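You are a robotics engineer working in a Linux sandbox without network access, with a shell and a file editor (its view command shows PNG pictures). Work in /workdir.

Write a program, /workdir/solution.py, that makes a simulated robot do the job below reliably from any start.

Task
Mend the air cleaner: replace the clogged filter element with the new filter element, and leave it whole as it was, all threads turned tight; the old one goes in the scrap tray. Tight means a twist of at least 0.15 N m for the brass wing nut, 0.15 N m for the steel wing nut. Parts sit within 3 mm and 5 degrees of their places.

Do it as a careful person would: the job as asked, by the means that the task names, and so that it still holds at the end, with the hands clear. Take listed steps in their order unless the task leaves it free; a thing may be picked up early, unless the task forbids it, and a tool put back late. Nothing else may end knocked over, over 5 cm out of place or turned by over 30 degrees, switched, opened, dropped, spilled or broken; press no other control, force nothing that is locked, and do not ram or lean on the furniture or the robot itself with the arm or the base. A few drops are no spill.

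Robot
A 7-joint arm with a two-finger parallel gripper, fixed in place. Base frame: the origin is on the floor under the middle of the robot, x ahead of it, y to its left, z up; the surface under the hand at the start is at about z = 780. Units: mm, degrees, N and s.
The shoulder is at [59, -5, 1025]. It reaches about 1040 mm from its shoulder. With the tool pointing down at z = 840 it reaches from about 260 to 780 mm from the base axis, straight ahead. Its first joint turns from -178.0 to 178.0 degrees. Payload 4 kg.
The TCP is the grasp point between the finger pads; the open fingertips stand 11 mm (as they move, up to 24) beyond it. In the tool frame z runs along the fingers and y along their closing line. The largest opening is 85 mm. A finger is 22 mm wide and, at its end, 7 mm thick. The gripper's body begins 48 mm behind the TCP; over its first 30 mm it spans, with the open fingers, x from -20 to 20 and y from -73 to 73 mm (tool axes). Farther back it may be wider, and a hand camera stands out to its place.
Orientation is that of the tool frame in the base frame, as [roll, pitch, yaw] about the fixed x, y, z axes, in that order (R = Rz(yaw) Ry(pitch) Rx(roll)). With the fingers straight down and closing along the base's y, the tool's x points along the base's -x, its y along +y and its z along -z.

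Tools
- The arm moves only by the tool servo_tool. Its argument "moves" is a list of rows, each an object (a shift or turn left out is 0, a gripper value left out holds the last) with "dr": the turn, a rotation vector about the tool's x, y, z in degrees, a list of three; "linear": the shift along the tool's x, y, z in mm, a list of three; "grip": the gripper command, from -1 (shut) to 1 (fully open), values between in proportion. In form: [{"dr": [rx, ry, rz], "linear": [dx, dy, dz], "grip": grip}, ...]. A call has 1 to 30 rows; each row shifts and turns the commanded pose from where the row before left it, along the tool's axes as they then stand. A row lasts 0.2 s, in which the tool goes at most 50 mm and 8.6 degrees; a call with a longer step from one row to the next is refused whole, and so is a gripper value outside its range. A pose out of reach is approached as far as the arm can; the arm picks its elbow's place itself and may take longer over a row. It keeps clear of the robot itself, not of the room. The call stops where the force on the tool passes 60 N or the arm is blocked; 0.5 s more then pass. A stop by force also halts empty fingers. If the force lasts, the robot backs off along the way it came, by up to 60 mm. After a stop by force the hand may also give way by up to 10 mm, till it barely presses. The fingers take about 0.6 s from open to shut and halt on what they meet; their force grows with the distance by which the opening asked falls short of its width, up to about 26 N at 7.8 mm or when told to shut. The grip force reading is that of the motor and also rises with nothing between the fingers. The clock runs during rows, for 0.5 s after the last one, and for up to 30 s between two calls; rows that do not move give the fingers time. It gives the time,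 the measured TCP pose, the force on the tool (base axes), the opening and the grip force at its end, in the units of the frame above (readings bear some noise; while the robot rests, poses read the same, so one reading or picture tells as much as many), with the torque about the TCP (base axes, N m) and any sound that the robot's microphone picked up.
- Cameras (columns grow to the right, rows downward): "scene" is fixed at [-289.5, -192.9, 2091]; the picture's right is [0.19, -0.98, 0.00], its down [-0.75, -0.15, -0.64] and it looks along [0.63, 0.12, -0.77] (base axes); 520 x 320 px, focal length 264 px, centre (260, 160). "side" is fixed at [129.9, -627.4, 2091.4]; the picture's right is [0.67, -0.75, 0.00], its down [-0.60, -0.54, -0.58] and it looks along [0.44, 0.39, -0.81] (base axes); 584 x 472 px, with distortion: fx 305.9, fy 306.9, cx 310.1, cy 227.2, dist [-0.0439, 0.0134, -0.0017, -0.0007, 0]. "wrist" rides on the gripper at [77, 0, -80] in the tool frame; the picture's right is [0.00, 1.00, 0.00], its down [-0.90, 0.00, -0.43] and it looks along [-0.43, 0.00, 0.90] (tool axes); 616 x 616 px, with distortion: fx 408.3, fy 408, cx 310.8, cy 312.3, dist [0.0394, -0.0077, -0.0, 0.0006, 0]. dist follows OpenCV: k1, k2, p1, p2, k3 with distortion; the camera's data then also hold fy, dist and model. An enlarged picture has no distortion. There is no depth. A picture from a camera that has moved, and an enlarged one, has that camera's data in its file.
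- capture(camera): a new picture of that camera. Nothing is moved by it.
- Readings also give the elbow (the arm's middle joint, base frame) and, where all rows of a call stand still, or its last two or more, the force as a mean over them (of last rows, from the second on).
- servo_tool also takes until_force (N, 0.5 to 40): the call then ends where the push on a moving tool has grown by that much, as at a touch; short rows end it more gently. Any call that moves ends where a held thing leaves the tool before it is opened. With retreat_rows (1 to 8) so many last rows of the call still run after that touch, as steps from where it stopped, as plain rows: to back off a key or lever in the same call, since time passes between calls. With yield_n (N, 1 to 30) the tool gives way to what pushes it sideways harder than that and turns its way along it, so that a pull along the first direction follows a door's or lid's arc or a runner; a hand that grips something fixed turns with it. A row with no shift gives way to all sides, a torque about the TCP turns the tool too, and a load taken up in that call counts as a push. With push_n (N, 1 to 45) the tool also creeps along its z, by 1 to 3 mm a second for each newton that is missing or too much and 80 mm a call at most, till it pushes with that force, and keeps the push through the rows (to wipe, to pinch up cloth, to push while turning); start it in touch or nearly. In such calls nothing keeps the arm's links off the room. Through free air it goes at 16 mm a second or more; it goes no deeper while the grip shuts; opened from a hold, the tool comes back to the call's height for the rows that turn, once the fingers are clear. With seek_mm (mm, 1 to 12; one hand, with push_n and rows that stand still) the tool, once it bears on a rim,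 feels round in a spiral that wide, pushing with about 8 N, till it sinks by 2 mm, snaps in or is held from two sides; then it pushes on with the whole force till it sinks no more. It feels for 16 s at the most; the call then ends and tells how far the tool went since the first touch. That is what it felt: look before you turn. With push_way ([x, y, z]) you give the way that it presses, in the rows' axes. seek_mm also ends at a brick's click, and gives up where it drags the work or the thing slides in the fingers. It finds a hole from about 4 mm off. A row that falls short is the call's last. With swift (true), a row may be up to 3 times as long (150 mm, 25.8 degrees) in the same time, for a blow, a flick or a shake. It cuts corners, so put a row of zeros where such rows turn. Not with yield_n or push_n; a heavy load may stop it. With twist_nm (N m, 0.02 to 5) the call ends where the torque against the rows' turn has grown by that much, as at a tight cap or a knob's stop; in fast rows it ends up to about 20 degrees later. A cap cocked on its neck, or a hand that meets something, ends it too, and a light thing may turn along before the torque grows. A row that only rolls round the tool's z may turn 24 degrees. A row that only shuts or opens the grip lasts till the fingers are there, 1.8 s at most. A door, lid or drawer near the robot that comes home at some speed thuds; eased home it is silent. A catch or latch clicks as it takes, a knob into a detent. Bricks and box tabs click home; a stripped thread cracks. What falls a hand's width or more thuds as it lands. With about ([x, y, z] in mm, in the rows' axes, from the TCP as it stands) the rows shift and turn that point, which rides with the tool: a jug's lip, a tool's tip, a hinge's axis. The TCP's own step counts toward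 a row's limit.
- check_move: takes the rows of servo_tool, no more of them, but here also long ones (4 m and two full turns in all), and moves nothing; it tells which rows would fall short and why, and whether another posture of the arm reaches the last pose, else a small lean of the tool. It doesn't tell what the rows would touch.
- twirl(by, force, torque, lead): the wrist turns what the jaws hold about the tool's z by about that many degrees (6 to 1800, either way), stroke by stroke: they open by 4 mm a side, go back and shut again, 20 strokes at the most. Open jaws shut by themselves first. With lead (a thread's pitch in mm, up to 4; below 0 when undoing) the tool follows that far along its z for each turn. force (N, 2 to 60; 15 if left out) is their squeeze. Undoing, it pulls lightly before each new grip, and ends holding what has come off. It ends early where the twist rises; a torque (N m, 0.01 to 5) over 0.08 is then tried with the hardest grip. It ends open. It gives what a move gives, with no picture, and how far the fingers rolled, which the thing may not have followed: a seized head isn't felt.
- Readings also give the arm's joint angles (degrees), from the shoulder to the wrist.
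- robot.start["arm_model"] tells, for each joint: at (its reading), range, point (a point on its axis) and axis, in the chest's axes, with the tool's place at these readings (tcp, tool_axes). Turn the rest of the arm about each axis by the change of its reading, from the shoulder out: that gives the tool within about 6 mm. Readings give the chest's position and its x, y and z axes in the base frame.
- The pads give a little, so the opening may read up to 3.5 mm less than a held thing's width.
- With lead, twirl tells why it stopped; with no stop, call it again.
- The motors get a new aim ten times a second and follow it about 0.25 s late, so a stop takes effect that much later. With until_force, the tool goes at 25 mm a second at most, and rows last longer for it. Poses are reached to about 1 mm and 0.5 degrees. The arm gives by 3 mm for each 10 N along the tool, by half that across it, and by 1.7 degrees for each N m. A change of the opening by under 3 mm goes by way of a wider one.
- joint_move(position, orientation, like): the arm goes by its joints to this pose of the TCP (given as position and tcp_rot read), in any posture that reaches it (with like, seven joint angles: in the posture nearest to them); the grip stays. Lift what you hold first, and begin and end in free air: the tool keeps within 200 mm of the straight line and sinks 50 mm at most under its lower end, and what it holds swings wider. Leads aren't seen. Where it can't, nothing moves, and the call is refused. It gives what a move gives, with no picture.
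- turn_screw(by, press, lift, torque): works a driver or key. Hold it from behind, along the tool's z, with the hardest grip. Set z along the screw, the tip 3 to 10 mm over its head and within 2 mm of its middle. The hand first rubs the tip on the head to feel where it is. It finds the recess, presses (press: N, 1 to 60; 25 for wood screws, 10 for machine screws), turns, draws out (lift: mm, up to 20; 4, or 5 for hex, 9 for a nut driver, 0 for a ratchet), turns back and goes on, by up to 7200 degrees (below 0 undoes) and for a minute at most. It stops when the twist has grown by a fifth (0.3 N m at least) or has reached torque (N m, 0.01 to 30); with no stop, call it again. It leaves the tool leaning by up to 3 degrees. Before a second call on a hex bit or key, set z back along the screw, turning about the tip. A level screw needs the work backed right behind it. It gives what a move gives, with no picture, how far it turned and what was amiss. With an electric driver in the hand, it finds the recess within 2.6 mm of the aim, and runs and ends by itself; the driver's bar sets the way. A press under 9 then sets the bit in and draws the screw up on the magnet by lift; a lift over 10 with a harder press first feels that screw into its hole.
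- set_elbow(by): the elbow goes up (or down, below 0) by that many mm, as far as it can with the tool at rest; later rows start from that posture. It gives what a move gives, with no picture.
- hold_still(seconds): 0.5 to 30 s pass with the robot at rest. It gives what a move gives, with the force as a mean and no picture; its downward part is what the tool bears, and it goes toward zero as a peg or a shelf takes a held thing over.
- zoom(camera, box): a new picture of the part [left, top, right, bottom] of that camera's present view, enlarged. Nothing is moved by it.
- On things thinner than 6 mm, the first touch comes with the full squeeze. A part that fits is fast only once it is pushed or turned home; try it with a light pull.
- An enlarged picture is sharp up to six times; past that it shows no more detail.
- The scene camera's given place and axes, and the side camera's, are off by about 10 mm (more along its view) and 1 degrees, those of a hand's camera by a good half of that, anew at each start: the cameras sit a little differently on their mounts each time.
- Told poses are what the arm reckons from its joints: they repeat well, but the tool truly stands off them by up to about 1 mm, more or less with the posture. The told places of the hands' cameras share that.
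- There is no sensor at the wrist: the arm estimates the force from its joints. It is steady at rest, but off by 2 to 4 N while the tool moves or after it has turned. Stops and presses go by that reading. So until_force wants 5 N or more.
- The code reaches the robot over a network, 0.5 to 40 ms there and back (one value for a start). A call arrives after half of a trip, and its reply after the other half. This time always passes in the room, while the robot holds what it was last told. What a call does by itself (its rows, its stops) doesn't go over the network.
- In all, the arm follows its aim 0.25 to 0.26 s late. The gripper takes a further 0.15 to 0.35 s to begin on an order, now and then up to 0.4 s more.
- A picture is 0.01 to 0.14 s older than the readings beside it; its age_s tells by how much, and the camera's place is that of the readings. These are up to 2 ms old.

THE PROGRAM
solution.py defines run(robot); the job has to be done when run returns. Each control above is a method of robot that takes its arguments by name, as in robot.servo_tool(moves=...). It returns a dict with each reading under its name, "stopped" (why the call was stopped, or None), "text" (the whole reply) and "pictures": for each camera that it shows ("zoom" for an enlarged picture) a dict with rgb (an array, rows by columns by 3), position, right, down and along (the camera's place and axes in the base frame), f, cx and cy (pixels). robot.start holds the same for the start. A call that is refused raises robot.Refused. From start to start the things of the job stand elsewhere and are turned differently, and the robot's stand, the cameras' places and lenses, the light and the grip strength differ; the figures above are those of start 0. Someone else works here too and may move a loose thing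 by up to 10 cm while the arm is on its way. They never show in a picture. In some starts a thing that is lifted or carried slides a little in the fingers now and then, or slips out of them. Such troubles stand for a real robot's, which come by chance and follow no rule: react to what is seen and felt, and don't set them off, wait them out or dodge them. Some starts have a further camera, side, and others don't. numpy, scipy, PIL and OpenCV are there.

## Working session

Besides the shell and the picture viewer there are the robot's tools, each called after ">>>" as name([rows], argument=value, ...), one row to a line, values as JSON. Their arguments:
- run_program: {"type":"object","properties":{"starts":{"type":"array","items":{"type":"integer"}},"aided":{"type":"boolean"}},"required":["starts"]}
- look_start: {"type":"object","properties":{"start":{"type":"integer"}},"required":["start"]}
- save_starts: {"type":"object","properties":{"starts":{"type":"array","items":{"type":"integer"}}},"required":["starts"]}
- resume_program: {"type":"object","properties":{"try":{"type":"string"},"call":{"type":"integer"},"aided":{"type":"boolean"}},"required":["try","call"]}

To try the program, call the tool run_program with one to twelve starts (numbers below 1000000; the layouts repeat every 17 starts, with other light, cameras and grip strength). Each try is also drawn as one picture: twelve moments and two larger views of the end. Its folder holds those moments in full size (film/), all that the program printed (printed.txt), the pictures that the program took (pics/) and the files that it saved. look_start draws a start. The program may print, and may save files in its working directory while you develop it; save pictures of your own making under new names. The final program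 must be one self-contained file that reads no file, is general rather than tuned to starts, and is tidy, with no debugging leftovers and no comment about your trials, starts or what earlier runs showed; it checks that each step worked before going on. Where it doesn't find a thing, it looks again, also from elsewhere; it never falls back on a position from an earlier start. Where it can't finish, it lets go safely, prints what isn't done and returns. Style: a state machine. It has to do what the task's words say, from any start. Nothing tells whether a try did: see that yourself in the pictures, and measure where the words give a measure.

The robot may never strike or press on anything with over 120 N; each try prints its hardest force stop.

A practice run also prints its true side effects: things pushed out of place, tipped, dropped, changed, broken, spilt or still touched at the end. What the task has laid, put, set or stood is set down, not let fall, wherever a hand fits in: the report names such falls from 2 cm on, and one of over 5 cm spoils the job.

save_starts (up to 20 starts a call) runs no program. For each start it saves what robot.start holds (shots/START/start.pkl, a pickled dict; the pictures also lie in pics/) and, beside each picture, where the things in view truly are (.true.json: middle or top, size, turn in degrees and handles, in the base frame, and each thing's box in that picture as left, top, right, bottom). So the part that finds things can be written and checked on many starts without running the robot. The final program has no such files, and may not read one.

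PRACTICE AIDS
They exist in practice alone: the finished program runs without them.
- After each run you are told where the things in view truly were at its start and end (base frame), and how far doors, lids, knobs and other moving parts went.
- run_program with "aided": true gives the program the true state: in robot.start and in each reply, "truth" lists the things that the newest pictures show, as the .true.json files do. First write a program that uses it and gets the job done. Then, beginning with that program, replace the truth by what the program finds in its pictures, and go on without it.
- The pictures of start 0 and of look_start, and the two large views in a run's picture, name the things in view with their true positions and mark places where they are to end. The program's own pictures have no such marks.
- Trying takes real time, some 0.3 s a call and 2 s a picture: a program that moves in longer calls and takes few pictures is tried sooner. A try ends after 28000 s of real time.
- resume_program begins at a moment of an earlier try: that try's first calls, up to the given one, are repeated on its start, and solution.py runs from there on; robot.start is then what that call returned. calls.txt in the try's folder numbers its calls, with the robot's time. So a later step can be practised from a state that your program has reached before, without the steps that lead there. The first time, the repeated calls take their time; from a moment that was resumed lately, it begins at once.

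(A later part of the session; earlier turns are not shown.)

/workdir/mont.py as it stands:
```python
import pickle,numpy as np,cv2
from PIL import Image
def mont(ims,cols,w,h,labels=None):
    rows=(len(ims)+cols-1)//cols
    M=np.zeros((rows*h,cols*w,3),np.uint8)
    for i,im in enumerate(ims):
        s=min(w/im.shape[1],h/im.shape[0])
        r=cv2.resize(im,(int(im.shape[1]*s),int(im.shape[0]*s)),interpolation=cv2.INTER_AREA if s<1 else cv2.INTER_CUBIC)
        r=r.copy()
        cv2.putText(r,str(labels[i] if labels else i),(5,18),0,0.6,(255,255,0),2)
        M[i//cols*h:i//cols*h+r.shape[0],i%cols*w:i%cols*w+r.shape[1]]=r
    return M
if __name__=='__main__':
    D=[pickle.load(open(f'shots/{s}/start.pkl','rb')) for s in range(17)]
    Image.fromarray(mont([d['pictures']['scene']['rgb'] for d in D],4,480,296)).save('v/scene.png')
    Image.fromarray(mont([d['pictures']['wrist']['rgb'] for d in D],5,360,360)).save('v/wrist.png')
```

View /workdir/v/m.png

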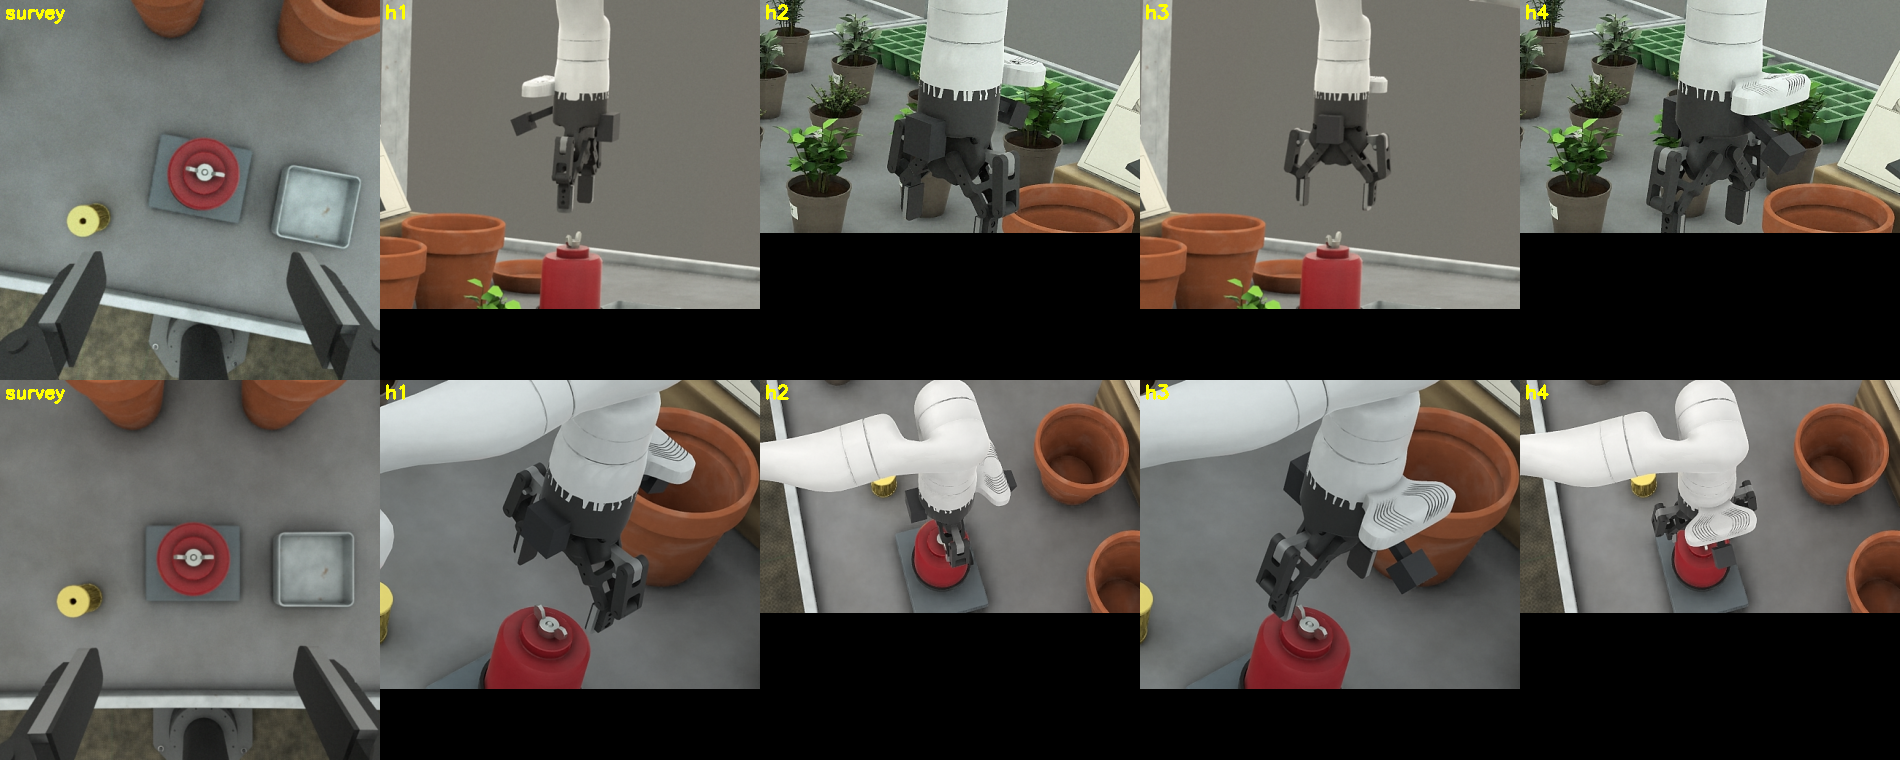

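```bash
cd /workdir; ls; cat lib.py; cat vis.py; cat t1.py; cat m.py
```

```text
e1.py
lib.py
m.py
mk.sh
mont.py
pics
runs
shots
solution.py
start0
t1.py
v
vis.py
import numpy as np, cv2, pickle
from scipy.spatial.transform import Rotation as Rot
from PIL import Image

def rot_of(r): return Rot.from_euler('xyz', r['tcp_rot'], degrees=True).as_matrix()
def down(yaw, tilt=0.0):
    return Rot.from_euler('z', yaw, degrees=True).as_matrix() @ np.diag([1., -1, -1]) @ Rot.from_euler('y', tilt, degrees=True).as_matrix()
def project(pic, P):
    P=np.atleast_2d(P)-pic['position']
    x=P@pic['right']; y=P@pic['down']; z=P@pic['along']
    x=x/z;y=y/z
    d=pic.get('dist')
    if d is not None:
        k1,k2,p1,p2,k3=d; r2=x*x+y*y; k=1+k1*r2+k2*r2**2+k3*r2**3
        x,y=x*k+2*p1*x*y+p2*(r2+2*x*x), y*k+p1*(r2+2*y*y)+2*p2*x*y
    return np.stack([pic['cx']+pic['f']*x, pic['cy']+pic.get('fy',pic['f'])*y],-1)
SKIP=('elbow','chest','joints allow','time')
class Arm:
    def __init__(s, robot):
        s.robot=robot; s.r=robot.start; s.sync()
    def sync(s): s.cp,s.cR=s.p,s.R
    @property
    def p(s): return np.array(s.r['position'],float)
    @property
    def R(s): return rot_of(s.r)
    def call(s,name,**k):
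        s.r=r=getattr(s.robot,name)(**k)
        print(name,{a:b for a,b in k.items() if a!='moves'},len(k.get('moves',[])),' | '.join(l for l in r['text'].split('\n') if not l.startswith(SKIP)).replace('joint angles','q').replace('tcp_rot','r').replace('moment','M').replace('position','p').replace('wrist_force','F').replace('finger_',''))
        if name!='servo_tool' or r['stopped']: s.sync()
        return r
    def rows(s,p,R,step=40,turn=8,grip=None):
        p0,R0=s.cp,s.cR
        rv=Rot.from_matrix(R0.T@R).as_rotvec(degrees=True)
        n=int(max(1,np.ceil(np.linalg.norm(p-p0)/step),np.ceil(np.linalg.norm(rv)/turn)))
        rows=[];Rc=R0
        for i in range(n):
            row={'linear':(Rc.T@(p-p0)/n).tolist(),'dr':(rv/n).tolist()}
            if grip is not None: row['grip']=grip
            rows.append(row)
            Rc=Rc@Rot.from_rotvec(rv/n,degrees=True).as_matrix()
        s.cp,s.cR=p,R
        return rows
    def go(s,p,R=None,step=40,turn=8,grip=None,**k):
        R=s.cR if R is None else R
        rows=s.rows(np.array(p,float),R,step,turn,grip)
        for i in range(0,len(rows),30):
            s.call('servo_tool',moves=rows[i:i+30],**k)
            if s.r['stopped']: break
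        return s.r
    def dz(s,d,**k): return s.go(s.cp+[0,0,d],**k)
    def gap(s,g): return s.call('servo_tool',moves=[{'grip':max(-1,min(1,g/42.5-1))}])
    def truth(s,*names):
        r=s.robot.capture(camera='side')
        for t in r.get('truth',[]):
            if not names or any(n in t['name'] for n in names): print('   T',t)
    def snap(s,name,cam='wrist',box=None):
        r=s.robot.capture(camera=cam) if box is None else s.robot.zoom(camera=cam,box=[int(b) for b in box])
        pic=r['pictures'][cam if box is None else 'zoom']
        Image.fromarray(pic['rgb']).save(name+'.png'); pickle.dump(r,open(name+'.pkl','wb'))
        s.last=r
        return pic
    def zoomat(s,name,P,half,cam='wrist'):
        if cam=='wrist':
            pic=dict(position=s.p+s.R@[77,0,-80],right=s.R@[0,1,0],down=s.R@[-.9023,0,-.431],along=s.R@[-.431,0,.9023],f=408.3,cx=310.8,cy=312.3)
        else: pic=s.robot.capture(camera=cam)['pictures'][cam]
        u,v=project(pic,np.array(P,float))[0]
        u=min(max(u,half),616-half); v=min(max(v,half),616-half)
        return s.snap(name,cam,[u-half,v-half,u+half,v+half])
    def tr(s,*names):
        for t in s.last.get('truth',[]):
            if not names or any(n in t['name'] for n in names): print('   T',t)
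    def roll(s,deg,**k):
        n=int(np.ceil(abs(deg)/22.6))
        rows=[{'dr':[0,0,-deg/n]}]*n
        s.cR=s.cR@Rot.from_euler('z',-deg,degrees=True).as_matrix()
        return s.call('servo_tool',moves=rows,**k)
C=np.array([353.7,-353.5,0]); U=np.array([1,1,0])/2**.5; V=np.array([1,-1,0])/2**.5
def B(u,v,z): return C+u*U+v*V+[0,0,z]
import numpy as np, cv2
from scipy.optimize import least_squares
from scipy.spatial.transform import Rotation

class View:
    """A picture with its camera; mount is the correction of the camera's place in its own axes."""
    def __init__(self, pic, mount=None):
        self.pic = pic
        self.rgb = pic['rgb']
        axes = np.array([pic['right'], pic['down'], pic['along']], float).T
        self.origin = np.array(pic['position'], float)
        if mount is not None:
            self.origin = self.origin + axes @ mount[:3]
            axes = axes @ Rotation.from_rotvec(mount[3:], degrees=True).as_matrix()
        self.axes = axes
        self.K = np.array([[pic['f'], 0, pic['cx']], [0, pic.get('fy', pic['f']), pic['cy']], [0, 0, 1]], float)
        self.dist = np.array(pic.get('dist', np.zeros(5)), float)
    def project(self, points):
        q = (np.asarray(points, float) - self.origin) @ self.axes
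        depth = np.maximum(q[..., 2], 1e-3)
        x, y = q[..., 0] / depth, q[..., 1] / depth
        k1, k2, p1, p2, k3 = self.dist
        r2 = np.minimum(x * x + y * y, 2.5)
        k = 1 + r2 * (k1 + r2 * (k2 + r2 * k3))
        x, y = x * k + 2 * p1 * x * y + p2 * (r2 + 2 * x * x), y * k + p1 * (r2 + 2 * y * y) + 2 * p2 * x * y
        return np.stack([self.K[0, 0] * x + self.K[0, 2], self.K[1, 1] * y + self.K[1, 2]], -1)
    def ray(self, pixel):
        xy = cv2.undistortPoints(np.array(pixel, float).reshape(-1, 1, 2), self.K, self.dist).reshape(-1, 2)
        return np.c_[xy, np.ones(len(xy))] @ self.axes.T
    def on_plane(self, pixel, z):
        d = self.ray(pixel)
        return self.origin + d * ((z - self.origin[2]) / d[:, 2])[:, None]
    def sample(self, points):
        uv = self.project(points).astype(np.float32)
        h, w = self.rgb.shape[:2]
        inside = (uv[..., 0] > 0) & (uv[..., 0] < w - 1) & (uv[..., 1] > 0) & (uv[..., 1] < h - 1)
        return cv2.remap(self.rgb.astype(np.float32), uv[..., 0], uv[..., 1], cv2.INTER_LINEAR, borderMode=cv2.BORDER_REPLICATE), inside
    def plan(self, centre, half, res):
        n = int(round(half / res))
        g = np.arange(-n, n + 1) * res
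        pts = np.stack(np.broadcast_arrays(centre[0] + g[None, :], centre[1] + g[:, None], float(centre[2])), -1)
        img, inside = self.sample(pts)
        return img, inside, pts

def edge_field(img, sigma=1.0, soft=3.0):
    img = cv2.GaussianBlur(img, (0, 0), sigma)
    gx = cv2.Sobel(img, cv2.CV_32F, 1, 0) / 8; gy = cv2.Sobel(img, cv2.CV_32F, 0, 1) / 8
    xx, yy, xy = (gx * gx).sum(2), (gy * gy).sum(2), (gx * gy).sum(2)
    norm = xx + yy + soft ** 2
    return (xx - yy) / norm, 2 * xy / norm

def ring_map(field, radius_px):
    n = int(radius_px) + 3
    y, x = np.mgrid[-n:n + 1, -n:n + 1].astype(np.float32)
    w = np.maximum(0, 1 - np.abs(np.hypot(x, y) - radius_px)); w /= w.sum()
    a = 2 * np.arctan2(y, x)
    return (cv2.filter2D(field[0], -1, w * np.cos(a), borderType=cv2.BORDER_CONSTANT)
            + cv2.filter2D(field[1], -1, w * np.sin(a), borderType=cv2.BORDER_CONSTANT))

def fit_ring(view, centre, radius, band, free_radius=True):
    centre = np.array(centre, float)
    ang = np.linspace(0, 2 * np.pi, 120, endpoint=False)
    nrm = np.stack([np.cos(ang), np.sin(ang), 0 * ang], -1)
    r = radius
    for width in (band, band / 2):
        d = np.linspace(-width, width, 41)
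        prof, inside = view.sample(centre + nrm[:, None] * (r + d)[None, :, None])
        prof = cv2.GaussianBlur(prof, (0, 0), sigmaX=1.5, sigmaY=0.5)
        g = np.linalg.norm(np.gradient(prof, axis=1), axis=2)
        k = g[:, 2:-2].argmax(1) + 2
        i = np.arange(len(k))
        a, b, c = g[i, k - 1], g[i, k], g[i, k + 1]
        ok = inside.all(1) & (b > a) & (b > c) & (b > 0.15 * np.percentile(b, 75))
        off = r + d[k] + (d[1] - d[0]) * 0.5 * (a - c) / np.minimum(a - 2 * b + c, -1e-6)
        if ok.sum() < 20: return None
        pts = centre[:2] + nrm[ok, :2] * off[ok, None]
        def res(p): return np.linalg.norm(pts - p[:2], axis=1) - (p[2] if free_radius else radius)
        sol = least_squares(res, [*centre[:2], r], loss='cauchy', f_scale=max(0.06, band / 12))
        centre[:2] = sol.x[:2]
        r = sol.x[2] if free_radius else radius
        share = (np.abs(res(sol.x)) < max(0.15, band / 6)).sum() / len(ang)
    return centre, r, share
import pickle,glob,sys
from vis import *
np.set_printoptions(precision=2,suppress=True,linewidth=150)
TR={0:(353.55,-353.55),8:(530.33,-459.62),9:(494.97,-282.84),13:(601.04,-318.2),14:(459.62,-388.91),15:(565.69,-353.55)}
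for s in (0,8,9,13,14):
    obs=[]
    for f in sorted(glob.glob(f'runs/013_start{s}/cal*.pkl')):
        r=pickle.load(open(f,'rb')); pic=r['pictures']['zoom']
        if s==0 and f.endswith('00.pkl'): print({k:v for k,v in pic.items() if k!='rgb'}, r.keys(), r['text'])
        v=View(pic)
        img,ins,pts=v.plan([*TR[s],942],26,0.2)
        F=edge_field(img)
        m=ring_map(F,8.8/0.2)+ring_map(F,3.2/.2)
        k=np.unravel_index(m.argmax(),m.shape)
        c,rad,share=fit_ring(v,pts[k],8.8,1.2)
        obs.append((pic,c,rad,share,0))
    def res(p):
        out=[]
        for pic,c,rad,sh,_ in obs:
            v0=View(pic); v=View(pic,p[:6])
            ring=c+rad*np.array([[1,0,0],[-1,0,0],[0,1,0],[0,-1,0.]])
            q=v.on_plane(v0.project(ring),p[8])
            cc=q.mean(0); rr=np.linalg.norm(q-cc,axis=1).mean()
            out+= [cc[0]-p[6],cc[1]-p[7],(rr-p[9])*6]
        return np.r_[out,p[:3]/40,p[3:6]/4,(p[8]-942)*10]
    sol=least_squares(res,[0]*6+[*TR[s],942,8.8])
    print(s,'mount',sol.x[:6],'err',sol.x[6:8]-TR[s],'r',sol.x[9].round(3))
    print(sol.fun[:-7].reshape(-1,3).T, [round(o[3],2) for o in obs])
import sys,numpy as np
from mont import mont
from PIL import Image
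cols=int(sys.argv[1]); w=int(sys.argv[2]); fs=sys.argv[3:]
ims=[np.array(Image.open(f).convert('RGB')) for f in fs]
print([i.shape for i in ims])
h=int(w*max(i.shape[0]/i.shape[1] for i in ims)); h=min(h,w)
Image.fromarray(mont(ims,cols,w,h,[f.split('/')[-1][:-4] for f in fs])).save('v/m.png')
```

```bash
cd /workdir; ls runs runs/*/ | head -150; cat shots/0/pics/*wrist.true.json 2>/dev/null | head -80; ls shots/0 shots/0/pics
```

```text
runs:
002_start0
003_start0
004_start0
005_start0
006_start0
007_start0
008_start0
009_start0
010_start0
011_start0
012_start0
013_start0
013_start13
013_start14
013_start15
013_start8
013_start9
014_start15
014_start8

runs/002_start0/:
a.pkl
a.png
az.pkl
az.png
b.pkl
b.png
board_side.pkl
board_side.png
bz.pkl
bz.png
c.pkl
c.png
calls.txt
d.pkl
d.png
film
film.png
pics
printed.txt
solution.py

runs/003_start0/:
calls.txt
d.pkl
d.png
film
film.png
pics
printed.txt
solution.py
z0.pkl
z0.png
z1.pkl
z1.png
z2.pkl
z2.png
z3.pkl
z3.png

runs/004_start0/:
calls.txt
film
film.png
pics
printed.txt
solution.py

runs/005_start0/:
a.pkl
a.png
b.pkl
b.png
c0.pkl
c0.png
c1.pkl
c1.png
c2.pkl
c2.png
calls.txt
film
film.png
pics
printed.txt
solution.py

runs/006_start0/:
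c00.pkl
c00.png
c01.pkl
c01.png
c02.pkl
c02.png
c03.pkl
c03.png
c04.pkl
c04.png
c05.pkl
c05.png
c06.pkl
c06.png
c07.pkl
c07.png
c08.pkl
c08.png
c09.pkl
c09.png
c10.pkl
c10.png
c11.pkl
c11.png
c12.pkl
c12.png
calls.txt
d.pkl
d.png
film
film.png
pics
printed.txt
solution.py

runs/007_start0/:
a.pkl
a.png
b.pkl
b.png
c.pkl
c.png
calls.txt
d.pkl
d.png
e.pkl
e.png
f.pkl
f.png
film
film.png
g.pkl
g.png
h.pkl
h.png
pics
printed.txt
solution.py

runs/008_start0/:
a.pkl
a.png
{"time_s": 0.0, "things": [{"name": "new filter element", "centre": [504.0, -196.0, 807.0], "size": [46.0, 46.0, 55.0], "yaw": -98.0, "tilt": 0, "foot_top_z": [780.0, 835.0], "box": [226, 298, 270, 349]}, {"name": "red cover", "centre": [354.0, -353.0, 885.0], "size": [86.0, 86.0, 94.0], "yaw": -135.0, "tilt": 0, "foot_top_z": [838.0, 932.0], "box": [-5, 157, 121, 268]}, {"name": "steel wing nut", "centre": [354.0, -353.0, 942.0], "size": [40.0, 18.0, 20.0], "yaw": -135.0, "tilt": 0, "foot_top_z": [932.0, 952.0], "box": [-4, 211, 35, 250]}, {"name": "air scrap", "top": [212.0, -481.0, 784.0], "size": [109.0, 109.0], "yaw": -135.0}, {"name": "pot of mint", "centre": [585.0, 14.0, 871.0], "size": [110.0, 108.0, 182.0], "yaw": -129.0, "tilt": 0, "foot_top_z": [780.0, 962.0], "box": [382, 351, 460, 475]}, {"name": "air cleaner housing", "centre": [354.0, -353.0, 861.0], "size": [150.0, 120.0, 163.0], "yaw": -135.0, "tilt": 0, "foot_top_z": [780.0, 943.0], "box": [5, 99, 188, 278]}]}shots/0:
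pics
start.pkl

shots/0/pics:
000_scene.json
000_scene.png
000_scene.true.json
000_side.json
000_side.png
000_side.true.json
000_wrist.json
000_wrist.png
000_wrist.true.json
```

```bash
cd /workdir; python m.py 3 480 start0/pics/000_scene.png start0/pics/000_side.png start0/pics/000_wrist.png runs/014_start8/survey.png runs/014_start15/survey.png runs/013_start0/survey.png; cat e1.py; cat mont.py
```

```text
[(320, 520, 3), (472, 584, 3), (616, 616, 3), (616, 616, 3), (616, 616, 3), (616, 616, 3)]
import io,contextlib
def run(robot):
    with open('log.txt','w') as f, contextlib.redirect_stdout(f): main(robot)
def main(robot):
    global C
    a=Arm(robot)
    t=[t for t in robot.start['truth'] if 'cover' in t['name']][0]
    C=np.array([*t['centre'][:2],0])
    az=np.degrees(np.arctan2(C[1],C[0]-60))
    R=down(az,25)
    print(R[:,2])
    a.call('joint_move',position=B(0,-60,1100).tolist(),orientation=Rot.from_matrix(R).as_euler('xyz',degrees=True).tolist(),like=[az,20,0,80,0,60,0])
    a.snap('survey')
    a.go(B(0,0,1000),down(az))
    a.zoomat('h1',B(0,0,1080),35,'side'); a.zoomat('h2',B(0,0,1080),35,'scene')
    a.go(B(0,0,1000),down(az-90))
    a.zoomat('h3',B(0,0,1080),35,'side'); a.zoomat('h4',B(0,0,1080),35,'scene')
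    for step in (8.2,12,15):
        n=int(round(180/step))
        a.call('set_elbow',by=300)
        for k in range(2):
            for sg in (-1,1):
                print(step,a.r['time'],end=' ')
                a.call('servo_tool',moves=[{'dr':[0,0,sg*180/n]}]*n)
import pickle,numpy as np,cv2
from PIL import Image
def mont(ims,cols,w,h,labels=None):
    rows=(len(ims)+cols-1)//cols
    M=np.zeros((rows*h,cols*w,3),np.uint8)
    for i,im in enumerate(ims):
        s=min(w/im.shape[1],h/im.shape[0])
        r=cv2.resize(im,(int(im.shape[1]*s),int(im.shape[0]*s)),interpolation=cv2.INTER_AREA if s<1 else cv2.INTER_CUBIC)
        r=r.copy()
        cv2.putText(r,str(labels[i] if labels else i),(5,18),0,0.6,(255,255,0),2)
        M[i//cols*h:i//cols*h+r.shape[0],i%cols*w:i%cols*w+r.shape[1]]=r
    return M
if __name__=='__main__':
    D=[pickle.load(open(f'shots/{s}/start.pkl','rb')) for s in range(17)]
    Image.fromarray(mont([d['pictures']['scene']['rgb'] for d in D],4,480,296)).save('v/scene.png')
    Image.fromarray(mont([d['pictures']['wrist']['rgb'] for d in D],5,360,360)).save('v/wrist.png')
```

View /workdir/v/m.png

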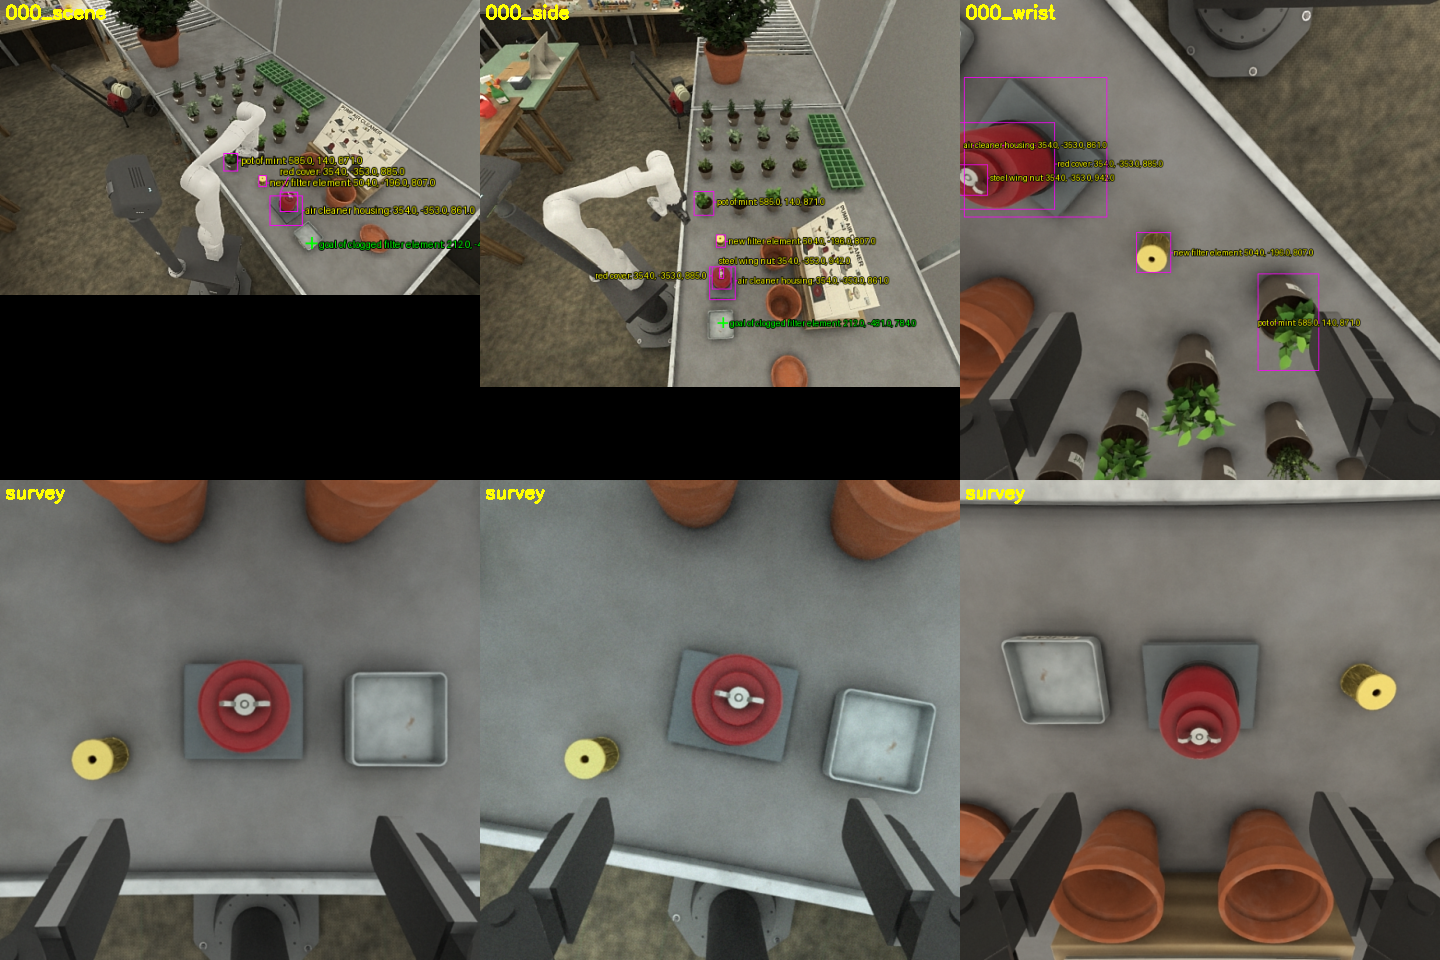

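```bash
cd /workdir; ls runs/00[789]_start0/*.png runs/01[012]_start0/*.png | tr '\n' ' '; python m.py 5 320 runs/007_start0/[a-h].png runs/008_start0/[a-g].png runs/009_start0/[h-n].png
```

```text
runs/007_start0/a.png runs/007_start0/b.png runs/007_start0/c.png runs/007_start0/d.png runs/007_start0/e.png runs/007_start0/f.png runs/007_start0/film.png runs/007_start0/g.png runs/007_start0/h.png runs/008_start0/a.png runs/008_start0/b.png runs/008_start0/c.png runs/008_start0/d.png runs/008_start0/e.png runs/008_start0/f.png runs/008_start0/film.png runs/008_start0/g.png runs/009_start0/film.png runs/009_start0/h.png runs/009_start0/i.png runs/009_start0/j.png runs/009_start0/k.png runs/009_start0/l.png runs/009_start0/m.png runs/009_start0/n.png runs/010_start0/a.png runs/010_start0/b.png runs/010_start0/c.png runs/010_start0/d.png runs/010_start0/e.png runs/010_start0/f0.png runs/010_start0/f1.png runs/010_start0/f2.png runs/010_start0/f3.png runs/010_start0/f4.png runs/010_start0/film.png runs/011_start0/a.png runs/011_start0/film.png runs/012_start0/a.png runs/012_start0/film.png [(616, 616, 3), (616, 616, 3), (616, 616, 3), (616, 616, 3), (616, 616, 3), (616, 616, 3), (616, 616, 3), (616, 616, 3), (616, 616, 3), (616, 616, 3), (616, 616, 3), (616, 616, 3), (616, 616, 3), (616, 616, 3), (616, 616, 3), (616, 616, 3), (616, 616, 3), (616, 616, 3), (616, 616, 3), (616, 616, 3), (616, 616, 3), (616, 616, 3)]
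```

View /workdir/v/m.png

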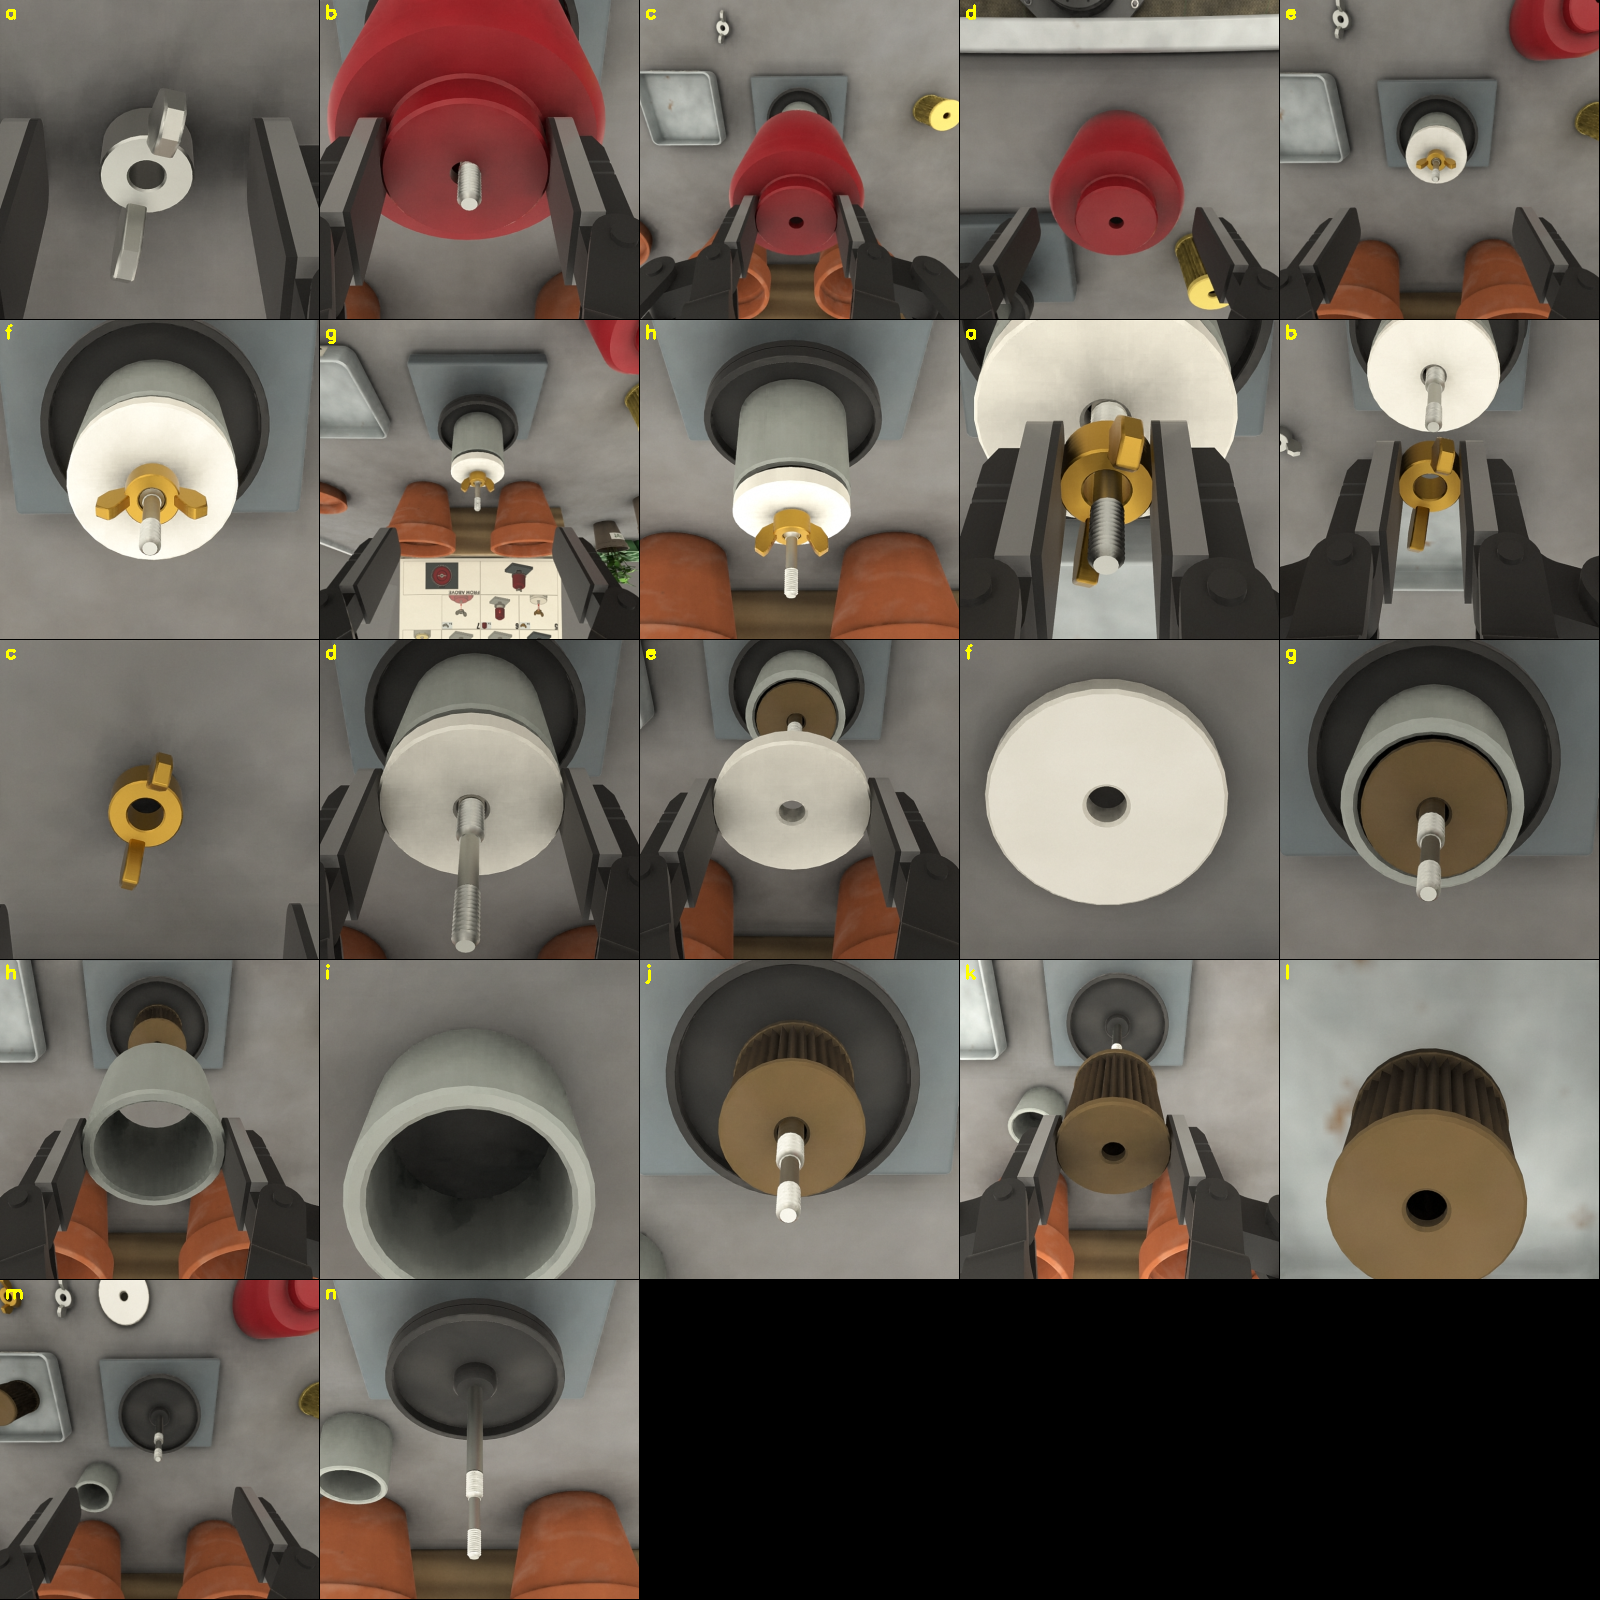

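```bash
cd /workdir; python t1.py | grep mount; python - <<'E'
import pickle,numpy as np
for s in (0,2,8):
    d=pickle.load(open(f'shots/{s}/start.pkl','rb'))
    print([k for k in d], d['arm_model'] if s==0 else d['arm_model'], d.get('chest position'), d.get('chest axes'))
r=pickle.load(open('runs/008_start0/e.pkl','rb')); print({k:v for k,v in r['pictures']['zoom'].items() if k!='rgb'}); print(r['text']); print(r['truth'])
E
grep -h -i -m3 "stop" runs/0{08,09,10,11,12}*/printed.txt | cut -c1-420
```

```text
0 mount [ 2.92 -0.73 -1.97  0.66 -0.12  0.2 ] err [ 1.01 -1.08] r 8.939
8 mount [-2.91 -7.55  3.53  0.67  0.29  0.56] err [-0.39  0.31] r 8.977
9 mount [-5.13  2.22 -2.59 -0.25 -0.25  0.24] err [ 0.66 -0.09] r 8.892
13 mount [ -1.11   1.82 -13.11  -0.22   0.23  -0.06] err [-0.57  1.5 ] r 8.928
14 mount [-2.37 -4.8  -0.13 -0.34 -0.76  0.18] err [-0.14  0.27] r 8.933
['stopped', 'text', 'time', 'position', 'tcp_rot', 'wrist_force', 'moment', 'finger_gap', 'finger_force', 'joint angles', 'elbow', 'chest position', 'chest axes', 'pictures', 'arm_model'] {'at': [-13.91, 1.01, 8.73, 80.28, -0.23, 98.64, -157.4], 'range': [[-175.0, 175.0], [-126.0, 126.0], [-175.0, 175.0], [2.0, 145.0], [-175.0, 175.0], [-117.0, 117.0], [-175.0, 175.0]], 'point': [[60.0, 0.0, -128.4], [58.7, -5.2, 0.0], [60.8, -12.3, 210.3], [66.8, -7.3, 420.7], [259.5, -80.7, 452.3], [356.2, -120.8, 468.3], [356.6, -120.5, 300.9]], 'axis': [[0.0, 0.0, 1.0], [0.2405, 0.9707, 0.0], [-0.0172, 0.0043, -0.9998], [0.385, 0.9229, -0.0027], [-0.9124, 0.3802, -0.1516], [0.3844, 0.9232, 0.0012], [-0.0018, -0.0005, 1.0]], 'slides': [False, False, False, False, False, False, False], 'tcp': [356.8, -120.4, 158.8], 'tool_axes': [[-1.0, 0.0002, -0.0018], [0.0002, 1.0, 0.0005], [0.0018, 0.0005, -1.0]]} [0.1, -0.1, 1024.8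] [[1.0, 0.0002, 0.0], [-0.0002, 1.0, 0.0], [0.0, 0.0, 1.0]]
['stopped', 'text', 'time', 'position', 'tcp_rot', 'wrist_force', 'moment', 'finger_gap', 'finger_force', 'joint angles', 'elbow', 'chest position', 'chest axes', 'pictures', 'arm_model'] {'at': [104.69, -28.27, 68.58, 80.6, 27.68, 108.29, 150.63], 'range': [[-175.0, 175.0], [-126.0, 126.0], [-175.0, 175.0], [2.0, 145.0], [-175.0, 175.0], [-117.0, 117.0], [-175.0, 175.0]], 'point': [[60.0, 0.0, -128.4], [65.2, 1.4, 0.0], [96.6, -93.4, 185.3], [118.3, -185.3, 373.4], [287.2, -83.9, 441.8], [374.8, -34.5, 475.1], [374.8, -34.3, 307.6]], 'axis': [[0.0, 0.0, 1.0], [-0.9673, -0.2536, 0.0], [-0.1201, 0.4581, -0.8808], [-0.5612, 0.7005, 0.4408], [-0.8275, -0.4651, -0.3145], [-0.4899, 0.8718, -0.0001], [-0.0007, -0.0003, 1.0]], 'slides': [False, False, False, False, False, False, False], 'tcp': [374.9, -34.2, 165.6], 'tool_axes': [[-1.0, 0.0006, -0.0007], [0.0006, 1.0, 0.0003], [0.0007, 0.0003, -1.0]]} [0.0, -0.1, 1024.9] [[1.0, 0.0, 0.0], [0.0, 1.0, 0.0], [0.0, 0.0, 1.0]]
['stopped', 'text', 'time', 'position', 'tcp_rot', 'wrist_force', 'moment', 'finger_gap', 'finger_force', 'joint angles', 'elbow', 'chest position', 'chest axes', 'pictures', 'arm_model'] {'at': [-53.76, 6.18, 24.91, 73.64, -2.64, 100.73, -101.96], 'range': [[-175.0, 175.0], [-126.0, 126.0], [-175.0, 175.0], [2.0, 145.0], [-175.0, 175.0], [-117.0, 117.0], [-175.0, 175.0]], 'point': [[60.0, 0.0, -128.4], [55.7, -3.2, 0.0], [63.9, -25.2, 209.2], [83.5, -42.2, 418.0], [132.2, -241.3, 456.6], [153.9, -343.1, 476.3], [154.1, -343.1, 308.9]], 'axis': [[0.0, 0.0, 1.0], [0.8065, 0.5912, 0.0], [-0.0636, 0.0868, -0.9942], [0.9791, 0.1985, -0.0453], [-0.2035, 0.9612, -0.1863], [0.9783, 0.2071, -0.0001], [0.0, 0.0002, 1.0]], 'slides': [False, False, False, False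, False, False, False], 'tcp': [154.1, -343.1, 166.8], 'tool_axes': [[-1.0, 0.0001, 0.0], [0.0001, 1.0, -0.0002], [0.0, -0.0002, -1.0]]} [-0.1, 0.1, 1024.7] [[1.0, 0.0002, 0.0], [-0.0002, 1.0, 0.0], [0.0, 0.0, 1.0]]
{'position': array([ 299.9, -299.3, 1063.7]), 'right': array([ 0.7044,  0.7098, -0.0077]), 'down': array([ 0.6428, -0.6332,  0.4311]), 'along': array([ 0.3012, -0.3086, -0.9023]), 'f': 635.7, 'cx': 307.9, 'cy': 159.6, 'age_s': 0.03}
1.56 times; it has an f, cx and cy of its own
[{'name': 'new filter element', 'centre': [504.0, -196.0, 807.0], 'size': [46.0, 46.0, 55.0], 'yaw': -98.0, 'tilt': 0, 'foot_top_z': [780.0, 835.0]}, {'name': 'foam sleeve', 'centre': [353.0, -353.0, 864.0], 'size': [58.0, 58.0, 52.0], 'yaw': -135.0, 'tilt': 0, 'foot_top_z': [838.0, 890.0]}, {'name': 'white retaining plate', 'centre': [353.0, -352.0, 968.0], 'size': [57.0, 57.0, 9.0], 'yaw': -135.0, 'tilt': 0, 'foot_top_z': [963.0, 972.0]}, {'name': 'red cover', 'centre': [357.0, -174.0, 827.0], 'size': [86.0, 86.0, 94.0], 'yaw': -135.0, 'tilt': 0, 'foot_top_z': [780.0, 874.0]}, {'name': 'steel wing nut', 'centre': [188.0, -342.0, 790.0], 'size': [40.0, 18.0, 20.0], 'yaw': 120.0, 'tilt': 0, 'foot_top_z': [780.0, 800.0]}, {'name': 'clogged filter element', 'centre': [354.0, -353.0, 865.0], 'size': [46.0, 46.0, 55.0], 'yaw': -135.0, 'tilt': 0, 'foot_top_z': [838.0, 893.0]}, {'name': 'air scrap', 'top': [212.0, -481.0, 784.0], 'size': [109.0, 109.0], 'yaw': -135.0}, {'name': 'air cleaner housing', 'centre': [353.0, -353.0, 861.0], 'size': [150.0, 120.0, 163.0], 'yaw': -135.0, 'tilt': 0, 'foot_top_z': [780.0, 943.0]}, {'name': 'scrap tray', 'centre': [212.0, -481.0, 795.0], 'size': [115.0, 115.0, 30.0], 'yaw': -135.0, 'tilt': 0, 'foot_top_z': [780.0, 810.0]}, {'name': 'clay plant pot', 'centre':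 [615.0, -474.0, 850.0], 'size': [155.0, 155.0, 140.0], 'yaw': -135.0, 'tilt': 0, 'foot_top_z': [780.0, 920.0]}, {'name': 'clay plant pot', 'centre': [453.0, -636.0, 850.0], 'size': [155.0, 155.0, 140.0], 'yaw': -135.0, 'tilt': 0, 'foot_top_z': [780.0, 920.0]}, {'name': 'pot of mint', 'centre': [729.0, -131.0, 870.0], 'size': [102.0, 125.0, 181.0], 'yaw': -159.0, 'tilt': 0, 'foot_top_z': [780.0, 961.0]}]
```

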